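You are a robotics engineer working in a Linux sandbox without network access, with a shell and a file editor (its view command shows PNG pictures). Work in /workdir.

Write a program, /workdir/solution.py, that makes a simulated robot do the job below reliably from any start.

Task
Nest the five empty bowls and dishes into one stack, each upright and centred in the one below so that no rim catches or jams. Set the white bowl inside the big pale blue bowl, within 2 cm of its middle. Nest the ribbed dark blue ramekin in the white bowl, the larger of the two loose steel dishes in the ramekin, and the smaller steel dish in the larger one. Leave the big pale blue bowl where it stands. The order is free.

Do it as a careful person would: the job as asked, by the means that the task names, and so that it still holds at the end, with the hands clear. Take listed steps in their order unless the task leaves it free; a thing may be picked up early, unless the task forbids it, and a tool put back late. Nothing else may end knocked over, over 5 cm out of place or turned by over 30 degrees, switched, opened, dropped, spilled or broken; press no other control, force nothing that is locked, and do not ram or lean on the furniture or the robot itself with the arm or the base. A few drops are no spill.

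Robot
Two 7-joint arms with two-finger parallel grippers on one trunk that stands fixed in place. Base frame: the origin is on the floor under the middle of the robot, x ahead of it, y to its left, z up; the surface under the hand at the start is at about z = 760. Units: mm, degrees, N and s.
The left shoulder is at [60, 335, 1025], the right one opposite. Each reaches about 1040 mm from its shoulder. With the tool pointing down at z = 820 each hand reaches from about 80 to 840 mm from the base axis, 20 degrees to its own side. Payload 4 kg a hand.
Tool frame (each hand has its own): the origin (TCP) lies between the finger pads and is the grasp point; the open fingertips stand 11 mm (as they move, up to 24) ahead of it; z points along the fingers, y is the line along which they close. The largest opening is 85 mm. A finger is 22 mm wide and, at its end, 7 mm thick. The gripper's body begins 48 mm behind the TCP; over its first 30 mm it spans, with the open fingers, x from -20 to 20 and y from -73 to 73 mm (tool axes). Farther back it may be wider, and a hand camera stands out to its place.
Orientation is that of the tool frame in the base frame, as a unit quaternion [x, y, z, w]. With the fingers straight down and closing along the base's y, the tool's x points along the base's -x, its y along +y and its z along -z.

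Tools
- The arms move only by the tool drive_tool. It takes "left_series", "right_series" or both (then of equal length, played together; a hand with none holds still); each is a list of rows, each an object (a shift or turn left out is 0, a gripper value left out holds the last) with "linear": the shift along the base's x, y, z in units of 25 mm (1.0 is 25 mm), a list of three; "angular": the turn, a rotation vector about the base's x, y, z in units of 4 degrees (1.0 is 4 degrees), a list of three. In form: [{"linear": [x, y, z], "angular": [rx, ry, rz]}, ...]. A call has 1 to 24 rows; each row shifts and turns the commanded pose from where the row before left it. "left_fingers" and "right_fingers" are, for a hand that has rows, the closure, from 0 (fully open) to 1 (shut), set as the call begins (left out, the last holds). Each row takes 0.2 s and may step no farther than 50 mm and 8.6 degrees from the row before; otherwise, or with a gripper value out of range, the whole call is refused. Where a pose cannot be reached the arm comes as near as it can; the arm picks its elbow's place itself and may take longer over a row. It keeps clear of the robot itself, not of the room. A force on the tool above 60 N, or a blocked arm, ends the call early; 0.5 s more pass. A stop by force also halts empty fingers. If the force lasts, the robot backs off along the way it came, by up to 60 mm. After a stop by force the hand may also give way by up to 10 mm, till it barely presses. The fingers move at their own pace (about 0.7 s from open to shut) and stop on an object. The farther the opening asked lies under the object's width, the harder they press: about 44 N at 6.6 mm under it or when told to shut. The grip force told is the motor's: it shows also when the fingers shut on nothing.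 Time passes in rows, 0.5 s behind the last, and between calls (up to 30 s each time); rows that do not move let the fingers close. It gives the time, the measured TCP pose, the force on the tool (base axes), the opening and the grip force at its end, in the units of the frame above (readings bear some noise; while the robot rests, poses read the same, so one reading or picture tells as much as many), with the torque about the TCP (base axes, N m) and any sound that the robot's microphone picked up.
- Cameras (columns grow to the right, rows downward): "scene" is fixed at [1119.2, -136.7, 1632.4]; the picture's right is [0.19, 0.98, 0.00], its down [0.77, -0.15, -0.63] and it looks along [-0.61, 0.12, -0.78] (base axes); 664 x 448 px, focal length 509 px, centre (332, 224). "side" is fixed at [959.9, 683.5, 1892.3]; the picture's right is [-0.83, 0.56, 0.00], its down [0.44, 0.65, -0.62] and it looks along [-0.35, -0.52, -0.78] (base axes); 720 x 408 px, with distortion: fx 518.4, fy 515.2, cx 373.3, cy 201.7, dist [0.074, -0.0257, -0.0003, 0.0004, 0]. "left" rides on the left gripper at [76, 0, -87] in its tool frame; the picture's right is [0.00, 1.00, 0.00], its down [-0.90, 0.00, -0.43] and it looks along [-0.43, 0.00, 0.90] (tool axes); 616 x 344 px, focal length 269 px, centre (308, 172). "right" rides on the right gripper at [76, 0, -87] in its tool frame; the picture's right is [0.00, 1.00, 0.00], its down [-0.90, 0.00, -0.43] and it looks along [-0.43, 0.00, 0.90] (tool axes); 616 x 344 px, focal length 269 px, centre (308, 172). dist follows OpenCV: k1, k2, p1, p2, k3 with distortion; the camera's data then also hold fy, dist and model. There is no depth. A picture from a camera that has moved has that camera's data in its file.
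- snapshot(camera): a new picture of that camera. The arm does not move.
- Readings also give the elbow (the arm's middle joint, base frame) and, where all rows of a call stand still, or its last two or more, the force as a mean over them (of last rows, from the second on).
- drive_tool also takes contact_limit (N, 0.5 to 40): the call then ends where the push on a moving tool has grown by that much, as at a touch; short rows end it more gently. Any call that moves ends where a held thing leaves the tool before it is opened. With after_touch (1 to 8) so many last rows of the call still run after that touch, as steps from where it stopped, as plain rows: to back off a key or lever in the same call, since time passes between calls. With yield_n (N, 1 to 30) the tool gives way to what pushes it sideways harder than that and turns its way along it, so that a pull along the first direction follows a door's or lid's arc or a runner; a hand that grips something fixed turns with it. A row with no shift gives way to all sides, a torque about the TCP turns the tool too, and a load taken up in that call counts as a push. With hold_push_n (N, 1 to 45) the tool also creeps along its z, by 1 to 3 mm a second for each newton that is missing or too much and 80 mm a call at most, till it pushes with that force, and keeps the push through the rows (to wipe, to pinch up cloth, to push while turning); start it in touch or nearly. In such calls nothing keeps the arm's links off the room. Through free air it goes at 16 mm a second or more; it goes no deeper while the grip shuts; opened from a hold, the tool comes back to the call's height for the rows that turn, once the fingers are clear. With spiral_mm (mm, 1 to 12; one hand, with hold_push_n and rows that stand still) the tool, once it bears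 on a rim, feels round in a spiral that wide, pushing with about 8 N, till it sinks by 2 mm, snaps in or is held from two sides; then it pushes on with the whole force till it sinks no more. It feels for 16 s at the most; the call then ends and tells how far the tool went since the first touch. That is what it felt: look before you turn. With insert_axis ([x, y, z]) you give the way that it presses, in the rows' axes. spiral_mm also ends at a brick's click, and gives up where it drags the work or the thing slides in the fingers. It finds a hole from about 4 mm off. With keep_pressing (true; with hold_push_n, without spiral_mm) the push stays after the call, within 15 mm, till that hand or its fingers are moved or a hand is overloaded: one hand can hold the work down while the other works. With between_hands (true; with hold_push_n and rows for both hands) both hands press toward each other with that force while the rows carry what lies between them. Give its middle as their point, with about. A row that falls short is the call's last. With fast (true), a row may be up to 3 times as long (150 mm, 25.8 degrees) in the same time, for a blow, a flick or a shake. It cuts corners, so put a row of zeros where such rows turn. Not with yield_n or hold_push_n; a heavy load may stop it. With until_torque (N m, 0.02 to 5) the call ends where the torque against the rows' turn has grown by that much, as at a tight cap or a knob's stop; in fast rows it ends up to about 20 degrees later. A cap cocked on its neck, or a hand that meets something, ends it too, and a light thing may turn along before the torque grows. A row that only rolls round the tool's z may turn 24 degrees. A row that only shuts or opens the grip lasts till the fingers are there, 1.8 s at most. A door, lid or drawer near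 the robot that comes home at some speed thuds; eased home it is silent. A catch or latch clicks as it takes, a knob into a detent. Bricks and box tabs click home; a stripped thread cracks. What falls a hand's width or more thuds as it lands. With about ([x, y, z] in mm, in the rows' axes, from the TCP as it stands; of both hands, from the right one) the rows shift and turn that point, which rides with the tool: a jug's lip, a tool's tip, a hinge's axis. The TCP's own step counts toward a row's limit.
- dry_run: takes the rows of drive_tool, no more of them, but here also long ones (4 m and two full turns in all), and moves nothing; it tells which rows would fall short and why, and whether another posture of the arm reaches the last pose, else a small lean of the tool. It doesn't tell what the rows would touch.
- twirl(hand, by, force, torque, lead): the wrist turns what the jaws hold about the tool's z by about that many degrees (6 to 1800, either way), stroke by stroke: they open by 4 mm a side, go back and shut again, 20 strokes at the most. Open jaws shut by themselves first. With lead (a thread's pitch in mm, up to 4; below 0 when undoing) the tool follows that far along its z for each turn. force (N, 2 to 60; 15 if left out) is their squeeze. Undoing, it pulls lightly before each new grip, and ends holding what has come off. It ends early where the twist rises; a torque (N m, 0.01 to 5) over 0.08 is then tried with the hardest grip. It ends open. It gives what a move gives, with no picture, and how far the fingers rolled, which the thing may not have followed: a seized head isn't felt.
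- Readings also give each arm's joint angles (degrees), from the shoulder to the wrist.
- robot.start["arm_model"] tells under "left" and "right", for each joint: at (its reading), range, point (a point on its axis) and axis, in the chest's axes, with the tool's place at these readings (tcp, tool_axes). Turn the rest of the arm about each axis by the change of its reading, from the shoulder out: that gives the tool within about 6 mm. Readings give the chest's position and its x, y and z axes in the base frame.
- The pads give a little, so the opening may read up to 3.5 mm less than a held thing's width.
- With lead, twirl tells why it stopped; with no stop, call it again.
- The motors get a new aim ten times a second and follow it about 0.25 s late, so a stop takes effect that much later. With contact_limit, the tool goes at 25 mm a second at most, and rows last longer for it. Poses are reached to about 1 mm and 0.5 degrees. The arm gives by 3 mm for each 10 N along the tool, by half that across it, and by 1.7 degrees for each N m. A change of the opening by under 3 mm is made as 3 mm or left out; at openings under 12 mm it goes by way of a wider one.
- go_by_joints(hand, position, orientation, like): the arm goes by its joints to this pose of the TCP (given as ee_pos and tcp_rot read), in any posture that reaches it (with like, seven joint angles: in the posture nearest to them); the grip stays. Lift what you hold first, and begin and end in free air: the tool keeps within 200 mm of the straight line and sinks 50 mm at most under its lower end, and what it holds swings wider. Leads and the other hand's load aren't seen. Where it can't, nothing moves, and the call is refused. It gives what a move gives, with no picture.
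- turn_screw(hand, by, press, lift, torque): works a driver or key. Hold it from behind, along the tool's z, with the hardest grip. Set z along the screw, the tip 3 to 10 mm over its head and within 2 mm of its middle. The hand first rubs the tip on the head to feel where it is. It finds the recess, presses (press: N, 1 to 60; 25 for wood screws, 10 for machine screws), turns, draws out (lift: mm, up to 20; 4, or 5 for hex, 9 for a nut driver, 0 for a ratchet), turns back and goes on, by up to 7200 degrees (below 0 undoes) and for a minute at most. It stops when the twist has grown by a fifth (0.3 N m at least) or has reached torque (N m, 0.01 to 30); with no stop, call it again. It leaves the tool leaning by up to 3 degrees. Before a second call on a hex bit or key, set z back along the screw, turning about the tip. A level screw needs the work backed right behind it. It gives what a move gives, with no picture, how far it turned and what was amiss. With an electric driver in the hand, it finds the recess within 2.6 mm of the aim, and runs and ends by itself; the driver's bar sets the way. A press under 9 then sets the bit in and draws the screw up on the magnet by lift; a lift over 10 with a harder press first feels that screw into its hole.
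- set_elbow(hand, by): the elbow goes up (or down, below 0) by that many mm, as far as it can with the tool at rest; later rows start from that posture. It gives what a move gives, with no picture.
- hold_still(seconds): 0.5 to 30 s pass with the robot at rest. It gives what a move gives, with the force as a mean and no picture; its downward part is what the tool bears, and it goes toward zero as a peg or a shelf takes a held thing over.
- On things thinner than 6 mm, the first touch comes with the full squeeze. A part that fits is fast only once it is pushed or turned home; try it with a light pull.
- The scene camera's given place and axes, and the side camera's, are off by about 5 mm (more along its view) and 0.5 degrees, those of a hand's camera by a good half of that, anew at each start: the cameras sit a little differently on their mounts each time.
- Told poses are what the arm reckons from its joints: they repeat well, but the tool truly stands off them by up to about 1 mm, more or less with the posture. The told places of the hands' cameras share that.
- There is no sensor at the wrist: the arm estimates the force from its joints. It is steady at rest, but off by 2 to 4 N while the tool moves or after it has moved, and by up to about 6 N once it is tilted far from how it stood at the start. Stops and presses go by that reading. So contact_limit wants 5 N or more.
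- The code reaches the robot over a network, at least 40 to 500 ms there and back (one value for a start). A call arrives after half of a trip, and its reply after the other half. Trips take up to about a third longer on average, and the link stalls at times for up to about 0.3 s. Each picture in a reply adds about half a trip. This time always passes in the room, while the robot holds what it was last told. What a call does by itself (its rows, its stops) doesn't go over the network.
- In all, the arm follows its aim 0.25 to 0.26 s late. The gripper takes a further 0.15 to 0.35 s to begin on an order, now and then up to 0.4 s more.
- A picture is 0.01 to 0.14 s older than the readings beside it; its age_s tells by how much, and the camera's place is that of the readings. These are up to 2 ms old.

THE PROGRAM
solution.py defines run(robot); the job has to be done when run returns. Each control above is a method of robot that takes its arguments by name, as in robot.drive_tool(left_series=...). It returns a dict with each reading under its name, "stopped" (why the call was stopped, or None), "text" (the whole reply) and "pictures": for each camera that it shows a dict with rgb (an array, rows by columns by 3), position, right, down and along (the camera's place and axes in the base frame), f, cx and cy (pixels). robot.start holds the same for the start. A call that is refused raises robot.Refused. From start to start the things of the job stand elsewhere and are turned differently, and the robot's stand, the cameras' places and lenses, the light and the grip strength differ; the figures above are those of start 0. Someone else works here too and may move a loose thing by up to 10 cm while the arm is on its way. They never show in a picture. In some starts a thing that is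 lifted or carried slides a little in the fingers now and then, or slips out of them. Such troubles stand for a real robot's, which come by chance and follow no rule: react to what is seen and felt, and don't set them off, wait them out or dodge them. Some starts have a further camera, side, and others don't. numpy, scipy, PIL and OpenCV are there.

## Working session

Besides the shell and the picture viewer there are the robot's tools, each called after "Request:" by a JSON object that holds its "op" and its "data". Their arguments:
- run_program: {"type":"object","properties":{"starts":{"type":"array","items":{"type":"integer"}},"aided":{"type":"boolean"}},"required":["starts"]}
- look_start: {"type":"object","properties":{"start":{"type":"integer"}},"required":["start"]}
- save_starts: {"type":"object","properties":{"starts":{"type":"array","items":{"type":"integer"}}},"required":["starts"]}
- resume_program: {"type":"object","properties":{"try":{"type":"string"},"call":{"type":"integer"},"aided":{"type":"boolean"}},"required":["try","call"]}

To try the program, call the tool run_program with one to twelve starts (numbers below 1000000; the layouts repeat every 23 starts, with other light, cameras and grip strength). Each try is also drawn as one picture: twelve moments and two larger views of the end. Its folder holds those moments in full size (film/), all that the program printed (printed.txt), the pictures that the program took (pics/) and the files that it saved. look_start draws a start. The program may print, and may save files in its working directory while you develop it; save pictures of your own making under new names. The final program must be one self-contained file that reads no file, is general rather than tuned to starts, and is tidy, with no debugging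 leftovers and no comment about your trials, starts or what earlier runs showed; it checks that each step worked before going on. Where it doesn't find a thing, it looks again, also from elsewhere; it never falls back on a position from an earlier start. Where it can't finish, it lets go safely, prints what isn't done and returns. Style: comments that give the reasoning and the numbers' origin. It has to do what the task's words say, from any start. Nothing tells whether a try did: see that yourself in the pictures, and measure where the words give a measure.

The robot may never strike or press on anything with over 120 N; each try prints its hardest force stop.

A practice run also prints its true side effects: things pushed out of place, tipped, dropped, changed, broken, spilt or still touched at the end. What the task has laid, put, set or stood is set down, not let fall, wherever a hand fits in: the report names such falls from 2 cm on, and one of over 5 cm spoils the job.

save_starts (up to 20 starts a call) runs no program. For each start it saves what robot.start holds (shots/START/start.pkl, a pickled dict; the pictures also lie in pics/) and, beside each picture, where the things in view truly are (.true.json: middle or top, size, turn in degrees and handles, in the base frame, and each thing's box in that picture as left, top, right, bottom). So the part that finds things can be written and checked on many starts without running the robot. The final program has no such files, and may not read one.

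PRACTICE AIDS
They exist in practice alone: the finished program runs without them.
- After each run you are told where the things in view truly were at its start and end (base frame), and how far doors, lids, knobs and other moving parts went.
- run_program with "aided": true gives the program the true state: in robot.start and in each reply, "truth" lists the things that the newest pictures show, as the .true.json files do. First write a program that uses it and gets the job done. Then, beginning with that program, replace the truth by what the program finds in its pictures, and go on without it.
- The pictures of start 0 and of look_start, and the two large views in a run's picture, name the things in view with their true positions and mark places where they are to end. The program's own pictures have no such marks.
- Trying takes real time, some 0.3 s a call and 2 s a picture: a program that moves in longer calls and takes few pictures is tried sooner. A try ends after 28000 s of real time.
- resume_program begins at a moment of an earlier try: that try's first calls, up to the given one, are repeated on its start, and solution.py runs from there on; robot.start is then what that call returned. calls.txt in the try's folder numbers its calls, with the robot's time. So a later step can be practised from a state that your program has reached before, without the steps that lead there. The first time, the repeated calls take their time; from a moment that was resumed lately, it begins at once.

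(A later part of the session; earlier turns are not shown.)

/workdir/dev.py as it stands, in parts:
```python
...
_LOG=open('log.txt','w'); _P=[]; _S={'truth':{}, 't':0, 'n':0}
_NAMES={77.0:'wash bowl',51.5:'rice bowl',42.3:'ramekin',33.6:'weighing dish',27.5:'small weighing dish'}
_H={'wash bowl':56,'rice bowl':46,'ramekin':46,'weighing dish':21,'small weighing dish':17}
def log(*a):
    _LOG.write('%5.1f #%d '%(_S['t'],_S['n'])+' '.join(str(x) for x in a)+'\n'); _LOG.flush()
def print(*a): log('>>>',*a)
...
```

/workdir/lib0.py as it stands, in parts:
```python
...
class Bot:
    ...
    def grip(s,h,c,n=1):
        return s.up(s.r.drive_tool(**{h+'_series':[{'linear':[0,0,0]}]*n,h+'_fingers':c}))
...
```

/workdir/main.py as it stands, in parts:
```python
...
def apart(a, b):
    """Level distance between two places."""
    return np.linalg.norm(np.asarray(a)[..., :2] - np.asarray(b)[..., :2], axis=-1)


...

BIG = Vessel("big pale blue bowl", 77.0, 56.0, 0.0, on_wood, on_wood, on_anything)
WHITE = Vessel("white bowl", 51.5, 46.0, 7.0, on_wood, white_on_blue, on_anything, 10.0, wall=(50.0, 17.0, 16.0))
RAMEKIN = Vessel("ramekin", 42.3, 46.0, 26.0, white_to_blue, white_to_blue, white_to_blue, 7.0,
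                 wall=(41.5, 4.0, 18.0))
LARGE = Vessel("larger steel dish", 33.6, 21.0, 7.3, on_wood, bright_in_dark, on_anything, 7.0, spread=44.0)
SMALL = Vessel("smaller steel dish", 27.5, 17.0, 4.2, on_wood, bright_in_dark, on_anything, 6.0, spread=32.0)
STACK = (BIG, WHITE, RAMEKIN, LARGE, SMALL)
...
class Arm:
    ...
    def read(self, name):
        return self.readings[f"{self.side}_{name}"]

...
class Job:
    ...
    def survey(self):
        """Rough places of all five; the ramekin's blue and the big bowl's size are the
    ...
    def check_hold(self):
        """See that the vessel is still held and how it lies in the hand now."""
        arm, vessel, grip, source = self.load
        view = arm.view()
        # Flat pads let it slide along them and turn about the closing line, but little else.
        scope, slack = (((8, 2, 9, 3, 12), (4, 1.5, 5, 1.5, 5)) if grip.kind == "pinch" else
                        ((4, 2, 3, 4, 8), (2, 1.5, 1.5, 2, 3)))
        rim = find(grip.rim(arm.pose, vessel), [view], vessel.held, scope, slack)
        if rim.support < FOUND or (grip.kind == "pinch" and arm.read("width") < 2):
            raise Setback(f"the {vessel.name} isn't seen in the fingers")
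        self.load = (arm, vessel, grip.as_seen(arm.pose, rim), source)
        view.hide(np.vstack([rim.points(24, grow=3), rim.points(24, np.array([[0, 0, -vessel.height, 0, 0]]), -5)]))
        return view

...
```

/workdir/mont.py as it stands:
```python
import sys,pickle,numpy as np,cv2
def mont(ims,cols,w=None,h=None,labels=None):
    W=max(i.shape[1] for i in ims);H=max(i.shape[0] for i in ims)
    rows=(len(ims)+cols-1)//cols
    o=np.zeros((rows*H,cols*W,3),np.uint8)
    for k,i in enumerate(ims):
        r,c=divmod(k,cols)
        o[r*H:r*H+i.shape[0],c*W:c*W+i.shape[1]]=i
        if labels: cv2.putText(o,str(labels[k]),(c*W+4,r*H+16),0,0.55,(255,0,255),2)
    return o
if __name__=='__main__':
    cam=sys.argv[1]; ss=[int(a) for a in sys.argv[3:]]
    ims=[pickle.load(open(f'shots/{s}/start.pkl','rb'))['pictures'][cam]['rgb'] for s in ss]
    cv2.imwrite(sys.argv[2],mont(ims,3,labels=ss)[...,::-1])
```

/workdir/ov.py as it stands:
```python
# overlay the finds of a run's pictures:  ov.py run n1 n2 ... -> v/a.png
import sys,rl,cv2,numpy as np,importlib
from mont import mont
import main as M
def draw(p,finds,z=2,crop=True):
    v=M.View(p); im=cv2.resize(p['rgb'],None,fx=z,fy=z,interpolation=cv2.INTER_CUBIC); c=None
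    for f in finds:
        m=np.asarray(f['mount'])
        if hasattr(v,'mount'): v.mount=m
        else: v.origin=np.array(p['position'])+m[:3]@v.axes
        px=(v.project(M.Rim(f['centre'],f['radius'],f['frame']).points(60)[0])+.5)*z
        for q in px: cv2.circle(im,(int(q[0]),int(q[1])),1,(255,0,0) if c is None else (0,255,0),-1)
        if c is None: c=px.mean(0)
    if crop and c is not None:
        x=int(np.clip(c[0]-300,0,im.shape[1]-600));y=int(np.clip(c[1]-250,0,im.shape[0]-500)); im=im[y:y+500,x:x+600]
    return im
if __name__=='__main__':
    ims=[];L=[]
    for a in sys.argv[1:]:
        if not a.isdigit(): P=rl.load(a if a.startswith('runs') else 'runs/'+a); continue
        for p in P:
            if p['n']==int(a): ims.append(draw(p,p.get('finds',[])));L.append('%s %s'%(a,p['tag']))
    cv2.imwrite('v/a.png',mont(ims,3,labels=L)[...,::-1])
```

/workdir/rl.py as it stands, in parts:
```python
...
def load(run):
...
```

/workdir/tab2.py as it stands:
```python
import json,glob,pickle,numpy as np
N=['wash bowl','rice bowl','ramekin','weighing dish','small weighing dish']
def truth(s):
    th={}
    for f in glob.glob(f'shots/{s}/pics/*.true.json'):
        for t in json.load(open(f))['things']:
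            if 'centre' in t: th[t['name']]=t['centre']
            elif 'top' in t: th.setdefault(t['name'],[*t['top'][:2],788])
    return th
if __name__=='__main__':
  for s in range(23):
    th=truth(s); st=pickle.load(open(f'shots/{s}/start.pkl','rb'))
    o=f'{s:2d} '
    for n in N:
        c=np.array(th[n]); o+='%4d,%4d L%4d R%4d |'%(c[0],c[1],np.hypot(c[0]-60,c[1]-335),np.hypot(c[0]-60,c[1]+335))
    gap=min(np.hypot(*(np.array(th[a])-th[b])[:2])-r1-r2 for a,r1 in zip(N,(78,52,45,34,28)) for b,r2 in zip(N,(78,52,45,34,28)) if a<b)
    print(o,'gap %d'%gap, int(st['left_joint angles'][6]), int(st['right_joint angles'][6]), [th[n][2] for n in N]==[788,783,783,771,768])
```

```bash
cd /workdir && python3 - <<'E'
s=open('main.py').read()
def rep(a,b,n=1):
    global s
    assert s.count(a)==n,(a,s.count(a)); s=s.replace(a,b)
rep('bowl", 77.0','bowl", 78.0');rep('bowl", 51.5','bowl", 52.0');rep('"ramekin", 42.3','"ramekin", 42.9');rep('33.6, 21.0','33.7, 21.0');rep('27.5, 17.0','27.8, 17.0')
rep("((4, 2, 3, 4, 8), (2, 1.5, 1.5, 2, 3)))","((3, 2, 3, 4, 8), (0.5, 0.5, 1.5, 2, 3)) if grip.kind == \"within\" else\n                        ((6, 2, 5, 3, 12), (3, 0.5, 3, 1.5, 5)))")
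open('main.py','w').write(s)
d=open('dev.py').read()
d=d.replace("_NAMES={77.0:'wash bowl',51.5:'rice bowl',42.3:'ramekin',33.6:'weighing dish',27.5:'small weighing dish'}","_NAMES=dict(zip([v.radius for v in STACK],['wash bowl','rice bowl','ramekin','weighing dish','small weighing dish']))")
open('dev.py','w').write(d)
E
cat > t5.py <<'E'
import sys,pickle,time,numpy as np,main as M
from tab2 import truth,N
from multiprocessing import Pool
class R: pass
def one(s):
    out=''
    for side in (True,False):
        r=R(); r.start=pickle.load(open(f'shots/{s}/start.pkl','rb'))
        if not side: r.start['pictures'].pop('side',None)
        t=time.time(); j=M.Job(r); j.survey(); th=truth(s)
        e=[M.apart(j.rims[v].centre,th[n]) for v,n in zip(M.STACK,N)]
        if max(e)>14: out+='%d side=%s %s %s (%.1fs)\n'%(s,side,np.round(e),[j.rims[v].centre[:2].tolist() for v,x in zip(M.STACK,e) if x>14],time.time()-t)
    return out
if __name__=='__main__':
    print(''.join(Pool(2).map(one,range(40))))
E
OMP_NUM_THREADS=1 timeout 560 python3 t5.py
```

```text
3 side=False [18. 13.  6. 13.  9.] [[634.0, 8.0]] (2.8s)
5 side=False [11.  7.  8.  6. 15.] [[602.0, -392.0]] (2.7s)
8 side=False [ 6. 15. 11. 28.  9.] [[570.0, 336.0], [702.0, 448.0]] (2.8s)
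16 side=True [ 7.  9.  8. 19.  4.] [[662.0, 248.0]] (5.9s)
16 side=False [ 7. 10. 12. 19.  4.] [[666.0, 248.0]] (2.7s)
```

```bash
cd /workdir && cat main.py dev.py > solution.py && cat > sm.sh <<'E'
#!/bin/bash
# summary of runs: sm.sh 011
for d in runs/$1_start*; do echo "== $d"; grep -E '>>> [^T]|STOP|force|END|Error' $d/log.txt | cut -c1-${2:-260} | head -${3:-14}; done
E
chmod +x sm.sh
```

```text
(no output)
```

Request:
{"op": "run_program", "data": {"starts": [1,21,7,22,26,10], "aided": true}}

```text
start 1: the program ran to its end; ended at 338 s after 175 calls; force stops 0; side effects: none; picture: runs/011_start1/film.png
truly, at the start (base frame, mm): rice bowl middle [664.0, 110.0, 783.0], turned -166.0 degrees; wash bowl top [623.0, -52.0, 767.0], turned 84.0 degrees; ramekin middle [630.0, -434.0, 783.0], turned -22.0 degrees; weighing dish middle [643.0, 433.0, 771.0], turned 20.0 degrees; small weighing dish middle [720.0, -212.0, 768.0], turned -170.0 degrees; wash bowl middle [623.0, -52.0, 788.0], turned 84.0 degrees
truly, at the end (base frame, mm): rice bowl middle [622.0, -48.0, 790.0], turned -166.0 degrees; wash bowl top [621.0, -52.0, 767.0], turned 84.0 degrees; ramekin middle [622.0, -48.0, 815.0], turned 23.0 degrees; weighing dish middle [626.0, -49.0, 811.0], turned -27.0 degrees; small weighing dish middle [627.0, -50.0, 813.0], turned -153.0 degrees
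truly, parts that move: tester slider slides from 0 (shut) to 20 (open) mm: 0 at the start, 0 to 0 on the way, 0 at the end; tare key slides from 0 (shut) to 1 (open) mm: -0 at the start, -0 to -0 on the way, -0 at the end; mode key slides from 0 (shut) to 1 (open) mm: -0 at the start, -0 to -0 on the way, -0 at the end; power key slides from 0 (shut) to 1 (open) mm: -0 at the start, -0 to -0 on the way, -0 at the end; right work table drawer slides from 0 (shut) to 661 (open) mm: 0 at the start, 0 to 0 on the way, 0 at the end; left work table drawer slides from 0 (shut) to 661 (open) mm: 0 at the start, 0 to 0 on the way, 0 at the end; case hook turns from 0 (shut) to 70 (open) degrees: 0 at the start, 0 to 0 on the way, 0 at the end; weight case lid turns from 0 (shut) to 92 (open) degrees: -0 at the start, -0 to -0 on the way, -0 at the end

start 21: the program ran to its end; ended at 480 s after 279 calls; force stops 0; side effects: none; picture: runs/011_start21/film.png
truly, at the start (base frame, mm): rice bowl middle [708.0, 428.0, 783.0], turned 22.0 degrees; wash bowl top [664.0, 131.0, 767.0], turned 37.0 degrees; ramekin middle [740.0, -330.0, 783.0], turned -18.0 degrees; weighing dish middle [932.0, 254.0, 771.0], turned 97.0 degrees; small weighing dish middle [618.0, -254.0, 768.0], turned -45.0 degrees
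truly, at the end (base frame, mm): rice bowl middle [655.0, 119.0, 790.0], turned -10.0 degrees; wash bowl top [657.0, 124.0, 767.0], turned 39.0 degrees; ramekin middle [655.0, 119.0, 815.0], turned -4.0 degrees; weighing dish middle [658.0, 123.0, 810.0], turned 79.0 degrees; small weighing dish middle [657.0, 122.0, 812.0], turned -24.0 degrees
truly, parts that move: tare key slides from 0 (shut) to 1 (open) mm: -0 at the start, -0 to -0 on the way, -0 at the end; mode key slides from 0 (shut) to 1 (open) mm: -0 at the start, -0 to -0 on the way, -0 at the end; power key slides from 0 (shut) to 1 (open) mm: -0 at the start, -0 to -0 on the way, -0 at the end; left work table drawer slides from 0 (shut) to 661 (open) mm: 0 at the start, 0 to 0 on the way, 0 at the end; tester slider slides from 0 (shut) to 20 (open) mm: 0 at the start, 0 to 0 on the way, 0 at the end; weight case lid turns from 0 (shut) to 92 (open) degrees: -0 at the start, -0 to -0 on the way, -0 at the end; tester needle turns from -44 (shut) to 46 (open) degrees: -44 at the start, -44 to -44 on the way, -44 at the end

start 7: the program ran to its end; ended at 420 s after 226 calls; force stops 0; side effects: none; picture: runs/011_start7/film.png
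truly, at the start (base frame, mm): rice bowl middle [660.0, 217.0, 783.0], turned -83.0 degrees; wash bowl top [596.0, -36.0, 767.0], turned -70.0 degrees; ramekin middle [596.0, -496.0, 783.0], turned -84.0 degrees; weighing dish middle [809.0, 255.0, 771.0], turned -57.0 degrees; small weighing dish middle [720.0, -200.0, 768.0], turned -90.0 degrees; wash bowl middle [596.0, -36.0, 788.0], turned -70.0 degrees
truly, at the end (base frame, mm): rice bowl middle [594.0, -36.0, 790.0], turned -97.0 degrees; wash bowl top [594.0, -36.0, 767.0], turned -69.0 degrees; ramekin middle [594.0, -36.0, 815.0], turned -38.0 degrees; weighing dish middle [596.0, -41.0, 811.0], turned -57.0 degrees; small weighing dish middle [595.0, -41.0, 813.0], turned -74.0 degrees
truly, parts that move: tare key slides from 0 (shut) to 1 (open) mm: -0 at the start, -0 to -0 on the way, -0 at the end; mode key slides from 0 (shut) to 1 (open) mm: -0 at the start, -0 to -0 on the way, -0 at the end; power key slides from 0 (shut) to 1 (open) mm: -0 at the start, -0 to -0 on the way, -0 at the end; tester slider slides from 0 (shut) to 20 (open) mm: 0 at the start, 0 to 0 on the way, 0 at the end; left work table drawer slides from 0 (shut) to 661 (open) mm: 0 at the start, 0 to 0 on the way, 0 at the end; weight case lid turns from 0 (shut) to 92 (open) degrees: -0 at the start, -0 to -0 on the way, -0 at the end; case hook turns from 0 (shut) to 70 (open) degrees: 0 at the start, 0 to 0 on the way, 0 at the end

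start 22: the program ran to its end; ended at 336 s after 172 calls; force stops 0; side effects: none; picture: runs/011_start22/film.png
truly, at the start (base frame, mm): rice bowl middle [599.0, 154.0, 783.0], turned 168.0 degrees; wash bowl top [650.0, 0.0, 767.0], turned -90.0 degrees; ramekin middle [603.0, -304.0, 783.0], turned -42.0 degrees; weighing dish middle [573.0, 343.0, 771.0], turned 76.0 degrees; small weighing dish middle [607.0, -152.0, 768.0], turned -129.0 degrees; wash bowl middle [650.0, 0.0, 788.0], turned -90.0 degrees
truly, at the end (base frame, mm): rice bowl middle [653.0, 2.0, 790.0], turned 154.0 degrees; wash bowl top [650.0, 0.0, 767.0], turned -90.0 degrees; ramekin middle [653.0, 2.0, 815.0], turned 32.0 degrees; weighing dish middle [654.0, 7.0, 810.0], turned 47.0 degrees; small weighing dish middle [654.0, 8.0, 812.0], turned -116.0 degrees
truly, parts that move: tester slider slides from 0 (shut) to 20 (open) mm: 0 at the start, 0 to 0 on the way, 0 at the end; tare key slides from 0 (shut) to 1 (open) mm: -0 at the start, -0 to -0 on the way, -0 at the end; mode key slides from 0 (shut) to 1 (open) mm: -0 at the start, -0 to -0 on the way, -0 at the end; power key slides from 0 (shut) to 1 (open) mm: -0 at the start, -0 to -0 on the way, -0 at the end; left work table drawer slides from 0 (shut) to 661 (open) mm: 0 at the start, 0 to 0 on the way, 0 at the end; weight case lid turns from 0 (shut) to 92 (open) degrees: -0 at the start, -0 to -0 on the way, -0 at the end; tester needle turns from -44 (shut) to 46 (open) degrees: -44 at the start, -44 to -44 on the way, -44 at the end

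start 26: the program ran to its end; ended at 312 s after 174 calls; force stops 0; side effects: none; picture: runs/011_start26/film.png
truly, at the start (base frame, mm): rice bowl middle [593.0, 166.0, 783.0], turned -153.0 degrees; wash bowl top [650.0, 0.0, 767.0], turned -90.0 degrees; ramekin middle [700.0, -281.0, 783.0], turned 171.0 degrees; weighing dish middle [680.0, 303.0, 771.0], turned 22.0 degrees; small weighing dish middle [545.0, -145.0, 768.0], turned -71.0 degrees; wash bowl middle [650.0, 0.0, 788.0], turned -90.0 degrees
truly, at the end (base frame, mm): rice bowl middle [648.0, 1.0, 790.0], turned -166.0 degrees; wash bowl top [648.0, 1.0, 767.0], turned -90.0 degrees; ramekin middle [648.0, 1.0, 815.0], turned -116.0 degrees; weighing dish middle [646.0, 6.0, 811.0], turned -1.0 degrees; small weighing dish middle [645.0, 7.0, 813.0], turned -57.0 degrees
truly, parts that move: tester slider slides from 0 (shut) to 20 (open) mm: 0 at the start, 0 to 0 on the way, 0 at the end; tare key slides from 0 (shut) to 1 (open) mm: -0 at the start, -0 to -0 on the way, -0 at the end; mode key slides from 0 (shut) to 1 (open) mm: -0 at the start, -0 to -0 on the way, -0 at the end; power key slides from 0 (shut) to 1 (open) mm: -0 at the start, -0 to -0 on the way, -0 at the end; right work table drawer slides from 0 (shut) to 661 (open) mm: 0 at the start, 0 to 0 on the way, 0 at the end; left work table drawer slides from 0 (shut) to 661 (open) mm: 0 at the start, 0 to 0 on the way, 0 at the end; case hook turns from 0 (shut) to 70 (open) degrees: 0 at the start, 0 to 0 on the way, 0 at the end; weight case lid turns from 0 (shut) to 92 (open) degrees: -0 at the start, -0 to -0 on the way, -0 at the end

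start 10: the program ran to its end; ended at 324 s after 184 calls; force stops 0; side effects: none; picture: runs/011_start10/film.png
truly, at the start (base frame, mm): rice bowl middle [610.0, 172.0, 783.0], turned 53.0 degrees; wash bowl top [563.0, -134.0, 767.0], turned -103.0 degrees; ramekin middle [630.0, -406.0, 783.0], turned -7.0 degrees; weighing dish middle [607.0, 342.0, 771.0], turned -48.0 degrees; small weighing dish middle [619.0, -287.0, 768.0], turned -2.0 degrees; wash bowl middle [563.0, -134.0, 788.0], turned -103.0 degrees; tester slider middle [744.0, -387.0, 777.0], slid to 0.0 (shut 0.0, open 20.0)
truly, at the end (base frame, mm): rice bowl middle [559.0, -135.0, 790.0], turned 38.0 degrees; wash bowl top [561.0, -134.0, 767.0], turned -103.0 degrees; ramekin middle [560.0, -135.0, 816.0], turned 22.0 degrees; weighing dish middle [563.0, -131.0, 811.0], turned -95.0 degrees; small weighing dish middle [562.0, -130.0, 813.0], turned 14.0 degrees; tester slider middle [744.0, -387.0, 777.0], slid to 0.0 (shut 0.0, open 20.0)
truly, parts that move: tester slider slides from 0 (shut) to 20 (open) mm: 0 at the start, 0 to 0 on the way, 0 at the end; tare key slides from 0 (shut) to 1 (open) mm: -0 at the start, -0 to -0 on the way, -0 at the end; power key slides from 0 (shut) to 1 (open) mm: -0 at the start, -0 to -0 on the way, -0 at the end; mode key slides from 0 (shut) to 1 (open) mm: -0 at the start, -0 to -0 on the way, -0 at the end; case hook turns from 0 (shut) to 70 (open) degrees: 0 at the start, 0 to 0 on the way, 0 at the end; weight case lid turns from 0 (shut) to 92 (open) degrees: -0 at the start, -0 to -0 on the way, -0 at the end; tester needle turns from -44 (shut) to 46 (open) degrees: -44 at the start, -44 to -44 on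 the way, -44 at the end
```

```bash
cd /workdir; ./sm.sh 011
```

```text
== runs/011_start1
337.8 #175 >>> All five are nested.
337.8 #175 END {'rice bowl': ([622.0, -48.0, 790.0], 0), 'ramekin': ([622.0, -48.0, 815.0], 2), 'weighing dish': ([626.0, -49.0, 811.0], 2), 'small weighing dish': ([627.0, -50.0, 813.0], 2), 'wash bowl': ([621.0, -52.0, 788.0], 0)}
== runs/011_start10
324.1 #184 >>> All five are nested.
324.1 #184 END {'rice bowl': ([559.0, -135.0, 790.0], 0), 'ramekin': ([560.0, -135.0, 816.0], 1), 'weighing dish': ([563.0, -131.0, 811.0], 1), 'small weighing dish': ([562.0, -130.0, 813.0], 1), 'wash bowl': ([561.0, -134.0, 788.0], 0)}
== runs/011_start21
113.6 #60 >>> Setback with the ramekin: the ramekin has been moved.
409.8 #236 STOP stopped in row 17 (left hand): the force on the tool changed by as much as was asked; the commanded pose now lies on the row's line, as far along as the tool got
409.8 #236 >>> Setback with the smaller steel dish: stopped in row 17 (left hand): the force on the tool changed by as much as was asked; the commanded pose now lies on the row's line, as far along as the tool got.
479.7 #279 >>> All five are nested.
479.7 #279 END {'rice bowl': ([655.0, 119.0, 790.0], 0), 'ramekin': ([655.0, 119.0, 815.0], 1), 'weighing dish': ([658.0, 123.0, 810.0], 1), 'small weighing dish': ([657.0, 122.0, 812.0], 1), 'wash bowl': ([657.0, 124.0, 788.0], 0)}
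== runs/011_start22
336.0 #172 >>> All five are nested.
336.0 #172 END {'rice bowl': ([653.0, 2.0, 790.0], 0), 'ramekin': ([653.0, 2.0, 815.0], 1), 'weighing dish': ([654.0, 7.0, 810.0], 1), 'small weighing dish': ([654.0, 8.0, 812.0], 1), 'wash bowl': ([650.0, 0.0, 788.0], 0)}
== runs/011_start26
311.6 #174 >>> All five are nested.
311.6 #174 END {'rice bowl': ([648.0, 1.0, 790.0], 0), 'ramekin': ([648.0, 1.0, 815.0], 2), 'weighing dish': ([646.0, 6.0, 811.0], 2), 'small weighing dish': ([645.0, 7.0, 813.0], 2), 'wash bowl': ([648.0, 1.0, 788.0], 0)}
== runs/011_start7
 45.1 #23 >>> Setback with the white bowl: the white bowl isn't seen in the fingers.
253.7 #138 force left [-0.6, 3.8, 6.1] [591.7, -230.2, 786.2]
420.1 #226 >>> All five are nested.
420.1 #226 END {'rice bowl': ([594.0, -36.0, 790.0], 0), 'ramekin': ([594.0, -36.0, 815.0], 0), 'weighing dish': ([596.0, -41.0, 811.0], 0), 'small weighing dish': ([595.0, -41.0, 813.0], 0), 'wash bowl': ([594.0, -36.0, 788.0], 0)}
```

```bash
cd /workdir; cp main.py main_v2.py; cat > tr.py <<'E'
# truth track of a run, per picture, only changes
import sys,pickle,numpy as np
P=pickle.load(open('runs/'+sys.argv[1]+'/meta.pkl','rb')); last={}
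for p in P:
    o=''
    for t in p['truth'] or []:
        if 'centre' in t and t['name'] in('wash bowl','rice bowl','ramekin','weighing dish','small weighing dish'):
            c=np.array(t['centre'])
            if t['name'] in last and np.abs(c-last[t['name']]).max()>=1.5: o+=' %s %s t%s;'%(t['name'],c.astype(int).tolist(),t['tilt']); last[t['name']]=c
            last.setdefault(t['name'],c)
    if o: print(p['n'],p['tag'],o)
E
for s in 22 21; do python3 tr.py 011_start$s; done; grep -vE 'spot_on|inspect' runs/011_start22/log.txt | cut -c1-150 | sed -n '1,75p'
```

```text
22 8 check_hold  rice bowl [599, 153, 818] t0;
24 9 check_hold  rice bowl [650, 1, 853] t0;
39 10 spot_on_table  rice bowl [651, 1, 790] t0;
65 22 check_hold  ramekin [602, -304, 819] t0;
67 23 check_hold  ramekin [652, 0, 851] t2;
80 24 spot_on_table  ramekin [652, 2, 815] t2;
108 36 check_hold  weighing dish [574, 342, 808] t1;
110 37 check_hold  weighing dish [653, 2, 865] t2;
124 38 spot_on_table  rice bowl [653, 2, 790] t0; weighing dish [655, 6, 810] t1;
151 50 check_hold  small weighing dish [608, -153, 805] t1;
153 51 check_hold  small weighing dish [654, 6, 863] t1;
165 52 spot_on_table  small weighing dish [654, 8, 812] t1;
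21 8 check_hold  rice bowl [706, 427, 819] t0;
23 9 check_hold  rice bowl [663, 130, 853] t1;
37 10 spot_on_table  rice bowl [664, 130, 790] t0;
60 21 pick_up  ramekin [695, -258, 783] t0;
83 30 check_hold  ramekin [695, -258, 819] t1;
86 31 check_hold  ramekin [666, 130, 851] t2;
99 32 spot_on_table  ramekin [664, 130, 815] t1;
120 42 check_hold  weighing dish [932, 252, 807] t0;
122 43 check_hold  weighing dish [745, 281, 807] t2;
137 44 spot_on_table  weighing dish [745, 280, 771] t0;
155 52 check_hold  weighing dish [745, 280, 809] t2;
157 53 check_hold  weighing dish [665, 131, 865] t3;
173 54 spot_on_table  weighing dish [666, 135, 810] t1;
195 64 check_hold  small weighing dish [618, -255, 804] t0;
198 65 check_hold  small weighing dish [731, 280, 804] t4;
211 66 spot_on_table  rice bowl [653, 116, 790] t0; ramekin [653, 116, 815] t1; weighing dish [655, 119, 810] t1; small weighing dish [732, 280, 768] t0; wash bowl [657, 124, 788] t0;
232 74 check_hold  small weighing dish [732, 280, 804] t0;
234 75 check_hold  small weighing dish [659, 127, 861] t2;
238 76 check_hold  rice bowl [655, 119, 790] t0; ramekin [655, 119, 815] t1; weighing dish [658, 123, 810] t1; small weighing dish [656, 124, 812] t1;
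255 82 check_hold  small weighing dish [656, 122, 861] t1;
272 84 spot_on_table  small weighing dish [657, 122, 812] t1;
 23.4 #9   find camera_offset wash bowl pic 3 x1 scope 15 sup 0.94 c [649.   -3.5 818.7] tilt 0.0 err [-1.  -3.5  2.7] ttilt 0
 23.4 #9   find camera_offset wash bowl pic 3 x1 scope 15 sup 0.97 c [648.9   1.2 818.4] tilt 0.0 err [-1.1  1.2  2.4] ttilt 0
 23.4 #9   find camera_offset wash bowl pic 3 x1 scope 15 sup 0.94 c [ 6.533e+02 -5.000e-01  8.185e+02] tilt 0.0 err [ 3.3 -0.5  2.5] ttilt 0
 36.9 #17   find pick_up rice bowl pic 7 x1 scope 5 sup 0.89 c [599.5 152.2 806. ] tilt 0.0 err [ 0.5 -1.8  0. ] ttilt 0
 41.6 #19 settle [-0.1  0.3  0.3]
 43.6 #20 set_fingers 0 -> 4.4 g 33.1 F [-0.7, 0.2, 3.1] z 814.6 roll 225 stretch 636
 45.8 #22    truth rice bowl -> [599.0, 153.0, 818.0] tilt 0
 45.8 #22   find check_hold rice bowl pic 8 x1 scope 8 sup 0.82 c [599.7 151.6 841. ] tilt 0.1 err [ 0.8 -1.4  0. ] ttilt 0
 45.8 #22 check_hold pinch [ -1.2 -52.1   9.2] [-16.6   0.    0. ]
 49.3 #24    truth rice bowl -> [650.0, 1.0, 853.0] tilt 0
 49.3 #24   find check_hold rice bowl pic 9 x1 scope 8 sup 0.82 c [650.8  -1.2 875. ] tilt 0.1 err [ 0.8 -2.2 -1. ] ttilt 0
 49.3 #24 check_hold pinch [ -0.9 -52.2   9.2] [-16.9   0.2   0. ]
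 49.3 #24   find follow_stack wash bowl pic 9 x1 scope 5 sup 0.97 c [650.2  -1.6 816. ] tilt 0.0 err [ 0.2 -1.6  0. ] ttilt 0
 60.3 #29 settle [ 0.6  0.2 -0.4]
 61.7 #30 step_down z 824.5 F [-1.9, 1.4, 0.7] w 4.4
 63.0 #31 step_down z 823.3 F [-1.6, 1.2, 1.2] w 4.4
 64.3 #32 step_down z 822.4 F [-1.8, 1.3, 1.3] w 4.4
 65.7 #33 step_down z 822.3 F [-1.5, 0.9, 1.9] w 4.4
 67.0 #34 step_down z 821.7 F [-2.0, 1.2, 4.0] w 4.4
 69.0 #35 set_fingers 15 -> 14.8 g 0.1 F [-2.0, 1.9, 0.8] z 820.3 roll 222 stretch 594
 74.6 #39    truth rice bowl -> [651.0, 1.0, 790.0] tilt 0
 87.3 #45   find in_stack rice bowl pic 13 x3 scope 8 sup 0.97 c [6.515e+02 2.000e-01 8.135e+02] tilt 0.5 err [ 0.5 -0.6  0.5] ttilt 0
 87.3 #45 >>> The white bowl sits in the big pale blue bowl.
117.5 #61   find pick_up ramekin pic 21 x1 scope 5 sup 0.65 c [ 601.6 -305.5  806. ] tilt 0.0 err [-1.4 -1.5  0. ] ttilt 0
120.9 #62 settle [-0.1 -0.4  0.2]
123.0 #63 set_fingers 0 -> 6.5 g 35.7 F [-2.8, 0.5, 2.1] z 813.1 roll 187 stretch 542
125.2 #65    truth ramekin -> [602.0, -304.0, 819.0] tilt 0
125.2 #65   find check_hold ramekin pic 22 x1 scope 8 sup 0.85 c [ 600.9 -304.8  843. ] tilt 1.7 err [-0.4 -0.9  1. ] ttilt 0
125.2 #65 check_hold pinch [ -1.6 -41.7   6.3] [-3.6 -1.5 -0.1]
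130.1 #67    truth ramekin -> [652.0, 0.0, 851.0] tilt 2
130.1 #67   find check_hold ramekin pic 23 x1 scope 8 sup 0.91 c [651.8  -0.9 875.3] tilt 0.1 err [-0.1 -0.9  1.3] ttilt 2
130.1 #67 check_hold pinch [ -2.3 -41.8   5.6] [-3.6 -1.6 -0.1]
130.1 #67   find follow_stack wash bowl pic 23 x1 scope 5 sup 0.97 c [650.1  -1.6 816. ] tilt 0.0 err [ 0.1 -1.6 -0. ] ttilt 0
138.1 #71 settle [ 0.3 -0.  -0.1]
139.4 #72 step_down z 846.9 F [-1.1, -1.3, -1.3] w 6.5
140.8 #73 step_down z 846.0 F [-0.4, -1.6, -0.8] w 6.5
142.1 #74 step_down z 845.5 F [-0.5, -1.2, -0.4] w 6.5
143.5 #75 step_down z 845.1 F [-1.3, -1.1, 3.1] w 6.5
145.4 #76 set_fingers 15 -> 14.8 g 0.1 F [-1.6, 0.6, 0.8] z 844.1 roll 238 stretch 644
150.7 #80    truth ramekin -> [652.0, 2.0, 815.0] tilt 2
163.1 #86   find in_stack ramekin pic 27 x3 scope 8 sup 0.82 c [652.9   1.6 840.3] tilt 2.0 err [ 0.8 -1.2  2.4] ttilt 2
163.1 #86 >>> The ramekin sits in the white bowl.
184.1 #95   find camera_offset wash bowl pic 31 x1 scope 15 sup 0.89 c [651.5  -1.9 811.7] tilt 0.0 err [ 1.5 -1.9 -4.3] ttilt 0
184.1 #95   find camera_offset wash bowl pic 31 x1 scope 15 sup 0.97 c [651.7   1.3 811.6] tilt 0.0 err [ 1.7  1.3 -4.4] ttilt 0
184.1 #95   find camera_offset wash bowl pic 31 x1 scope 15 sup 0.94 c [6.491e+02 7.000e-01 8.114e+02] tilt 0.0 err [-0.9  0.7 -4.6] ttilt 0
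199.1 #103   find pick_up weighing dish pic 35 x1 scope 5 sup 0.72 c [573.5 341.9 781. ] tilt 0.0 err [ 0.5 -1.1 -0.5] ttilt 0
203.4 #105 settle [-0.1  0.3 -0.1]
205.3 #106 set_fingers 50.0 -> 50.8 g 0.1 F [-1.1, 1.0, 1.3] z 798.1 roll 179 stretch 521
207.5 #108    truth weighing dish -> [574.0, 342.0, 808.0] tilt 1
207.5 #108   find check_hold weighing dish pic 36 x1 scope 3 sup 0.82 c [573.7 341.9 817.6] tilt 0.5 err [-0.4 -0.1 -0.9] ttilt 1
207.5 #108 check_hold within [-0.1 -0.5 16.7] [0.2 0.5 0. ]
213.5 #110    truth weighing dish -> [653.0, 2.0, 865.0] tilt 2
213.5 #110   find check_hold weighing dish pic 37 x1 scope 3 sup 0.64 c [652.4   2.2 873.8] tilt 1.1 err [-0.7 -0.  -1.7] ttilt 2
213.5 #110 check_hold within [ 0.   0.2 17.2] [1.2 0.3 0. ]
213.5 #110   find follow_stack wash bowl pic 37 x1 scope 5 sup 0.93 c [ 6.505e+02 -1.000e-01  8.160e+02] tilt 0.0 err [ 0.5 -0.1 -0. ] ttilt 0
221.1 #113 settle [0.  0.2 0.3]
222.5 #114 step_down z 841.0 F [-2.1, -0.9, 0.1] w 50.8
223.8 #115 step_down z 839.9 F [-2.1, -1.1, -0.1] w 50.8
225.2 #116 step_down z 839.1 F [-1.1, -0.8, 0.0] w 50.8
226.7 #117 step_down z 839.2 F [-1.1, -0.8, 0.1] w 50.8
228.0 #118 step_down z 838.0 F [-1.1, -1.4, 0.6] w 50.8
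229.4 #119 step_down z 836.9 F [-0.9, -1.5, 2.7] w 51.2
231.5 #120 set_fingers 14 -> 13.9 g 0.2 F [-1.4, -0.2, -1.1] z 836.5 roll 179 stretch 686
236.8 #124    truth weighing dish -> [655.0, 6.0, 810.0] tilt 1
250.6 #130   find in_stack weighing dish pic 41 x3 scope 8 sup 0.75 c [654.8   5.4 822.2] tilt 0.7 err [-0.3 -0.8  1.7] ttilt 1
250.6 #130 >>> The larger steel dish sits in the ramekin.
285.6 #147   find pick_up small weighing dish pic 49 x1 scope 5 sup 0.78 c [ 607.  -152.4  777. ] tilt 0.0 err [-0.  -0.4  0.5] ttilt 0
288.4 #148 settle [ 0.2 -0.1  0.4]
290.5 #149 set_fingers 38.0 -> 39.3 g 0.0 F [0.2, 1.8, 2.2] z 796.2 roll 177 stretch 581
292.6 #151    truth small weighing dish -> [608.0, -153.0, 805.0] tilt 1
292.6 #151   find check_hold small weighing dish pic 50 x1 scope 3 sup 0.89 c [ 607.3 -153.6  812.7] tilt 0.4 err [-0.8 -0.6 -0.8] ttilt 1
292.6 #151 check_hold within [ 0.1  0.  18.9] [0.2 0.4 0. ]
296.6 #153    truth small weighing dish -> [654.0, 6.0, 863.0] tilt 1
296.6 #153   find check_hold small weighing dish pic 51 x1 scope 3 sup 0.75 c [653.8   4.9 870.8] tilt 1.4 err [-0.3 -0.9 -0.7] ttilt 1
296.6 #153 check_hold within [ 0.  -0.6 18.2] [-1.3  0.4 -0. ]
```

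```bash
cd /workdir && for s in 1 7 10 26; do echo == $s; python3 tr.py 011_start$s | grep -E 'wash' | cut -c1-200; done; grep -E '#(1[89]|2[0-9]|3[0-5]) ' runs/011_start7/log.txt | cut -c1-150; grep -E '#(19[3-9]|20[0-9]|23[0-9]) ' runs/011_start21/log.txt | cut -c1-150; grep -n -E '^(235|236|237) ' runs/011_start21/calls.txt
```

```text
== 1
39 10 spot_on_table  rice bowl [620, -50, 790] t0; wash bowl [621, -52, 788] t0;
== 7
63 20 spot_on_table  rice bowl [594, -36, 790] t0; wash bowl [594, -36, 788] t0;
== 10
42 10 spot_on_table  rice bowl [560, -135, 790] t0; wash bowl [561, -134, 788] t0;
== 26
36 10 spot_on_table  rice bowl [648, 2, 790] t0; wash bowl [648, 1, 788] t0;
 40.9 #20 settle [-0.  -0.1  0.3]
 43.0 #21 set_fingers 0 -> 6.1 g 33.1 F [2.2, 2.7, 3.4] z 815.0 roll 118 stretch 495
 45.1 #23    truth rice bowl -> [657.0, 216.0, 800.0] tilt 11
 45.1 #23   find check_hold rice bowl pic 8 x1 scope 8 sup 0.29 c [661.  212.8 838.7] tilt 6.3 err [ 3.1 -0.9 15.8] ttilt 11
 45.1 #23 >>> Setback with the white bowl: the white bowl isn't seen in the fingers.
 46.6 #25   find check_hold rice bowl pic 9 x1 scope 8 sup 0.29 c [660.9 212.9 838.6] tilt 6.7 err [ 3.  -0.6 15.8] ttilt 11
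 48.6 #26 set_fingers 15 -> 14.7 g 0.1 F [0.7, 0.0, 3.8] z 850.2 roll 118 stretch 501
 54.6 #30    truth rice bowl -> [646.0, 212.0, 783.0] tilt 0
 54.6 #30   find spot_on_table wash bowl pic 10 x1 scope 135 sup 0.98 c [595.  -37.1 816. ] tilt 0.0 err [-1.  -1.1  0. ] ttilt 0
332.9 #193 set_fingers 50.6 -> 54.0 g 18.2 F [0.7, 2.7, 0.1] z 786.2 roll 171 stretch 321
334.8 #195    truth small weighing dish -> [618.0, -255.0, 804.0] tilt 0
334.8 #195   find check_hold small weighing dish pic 64 x1 scope 6 sup 0.88 c [ 617.3 -254.7  812.7] tilt 1.9 err [-1.   0.3  0.2] ttilt 0
334.8 #195 check_hold across [11.5 -0.3  9. ] [ 0.2 51.8  0.1]
343.5 #198    truth small weighing dish -> [731.0, 280.0, 804.0] tilt 4
343.5 #198   find check_hold small weighing dish pic 65 x1 scope 6 sup 0.79 c [729.3 279.3 812.6] tilt 0.6 err [-1.6 -0.7  0.1] ttilt 4
343.5 #198 check_hold across [10.5 -0.4  9.4] [ 0.7 51.7  0.4]
348.1 #200 settle [0.  0.1 0.1]
349.2 #201 step_down z 789.6 F [0.6, 2.8, 3.4] w 54.0
350.4 #202 step_down z 789.5 F [0.5, 2.7, 3.5] w 54.0
351.6 #203 step_down z 789.3 F [0.9, 3.8, 4.7] w 54.0
352.7 #204 step_down z 789.2 F [0.4, 3.5, 5.3] w 54.0
353.9 #205 step_down z 789.1 F [0.2, 3.2, 6.1] w 54.0
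356.0 #206 set_fingers 67.6 -> 68.0 g 0.1 F [-0.5, 2.8, 1.3] z 788.8 roll 167 stretch 667
399.1 #230 set_fingers 38.0 -> 28.1 g 0.1 F [1.3, -0.4, -2.0] z 796.7 roll 184 stretch 678
401.1 #232    truth small weighing dish -> [732.0, 280.0, 804.0] tilt 0
401.1 #232   find check_hold small weighing dish pic 74 x1 scope 3 sup 0.83 c [732.7 279.8 812.7] tilt 1.9 err [ 0.4 -0.3  0.2] ttilt 0
401.1 #232 check_hold within [ 0.6 -0.3 18.9] [0.5 1.7 0. ]
404.6 #234    truth small weighing dish -> [659.0, 127.0, 861.0] tilt 2
404.6 #234   find check_hold small weighing dish pic 75 x1 scope 3 sup 0.66 c [659.  126.2 869.7] tilt 1.2 err [-0.1 -0.7  0.2] ttilt 2
404.6 #234 check_hold within [ 1.1 -0.6 18.9] [ 0.   2.8 -0. ]
404.6 #234   find follow_stack wash bowl pic 75 x1 scope 5 sup 0.97 c [657.4 123.1 816. ] tilt 0.0 err [ 0.4 -0.9 -0. ] ttilt 0
409.8 #236 STOP stopped in row 17 (left hand): the force on the tool changed by as much as was asked; the commanded pose now lies on the row's line, a
409.8 #236 >>> Setback with the smaller steel dish: stopped in row 17 (left hand): the force on the tool changed by as much as was asked; the commande
411.2 #238    truth rice bowl -> [655.0, 119.0, 790.0] tilt 0
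411.2 #238    truth ramekin -> [655.0, 119.0, 815.0] tilt 1
411.2 #238    truth weighing dish -> [658.0, 123.0, 810.0] tilt 1
411.2 #238    truth small weighing dish -> [656.0, 124.0, 812.0] tilt 1
411.2 #238   find check_hold small weighing dish pic 76 x1 scope 3 sup 0.28 c [659.7 126.9 871.2] tilt 0.1 err [ 3.7  2.9 50.7] ttilt 1
413.2 #239 set_fingers 14 -> 14.0 g 0.0 F [0.1, -0.4, -2.0] z 888.6 roll 184 stretch 642
235:235 405.8 s drive_tool
236:236 409.8 s drive_tool
237:237 411.2 s drive_tool
```

```bash
cd /workdir && python3 ov.py 011_start7 23 25 011_start21 198 234 238 211
```

```text
(no output)
```

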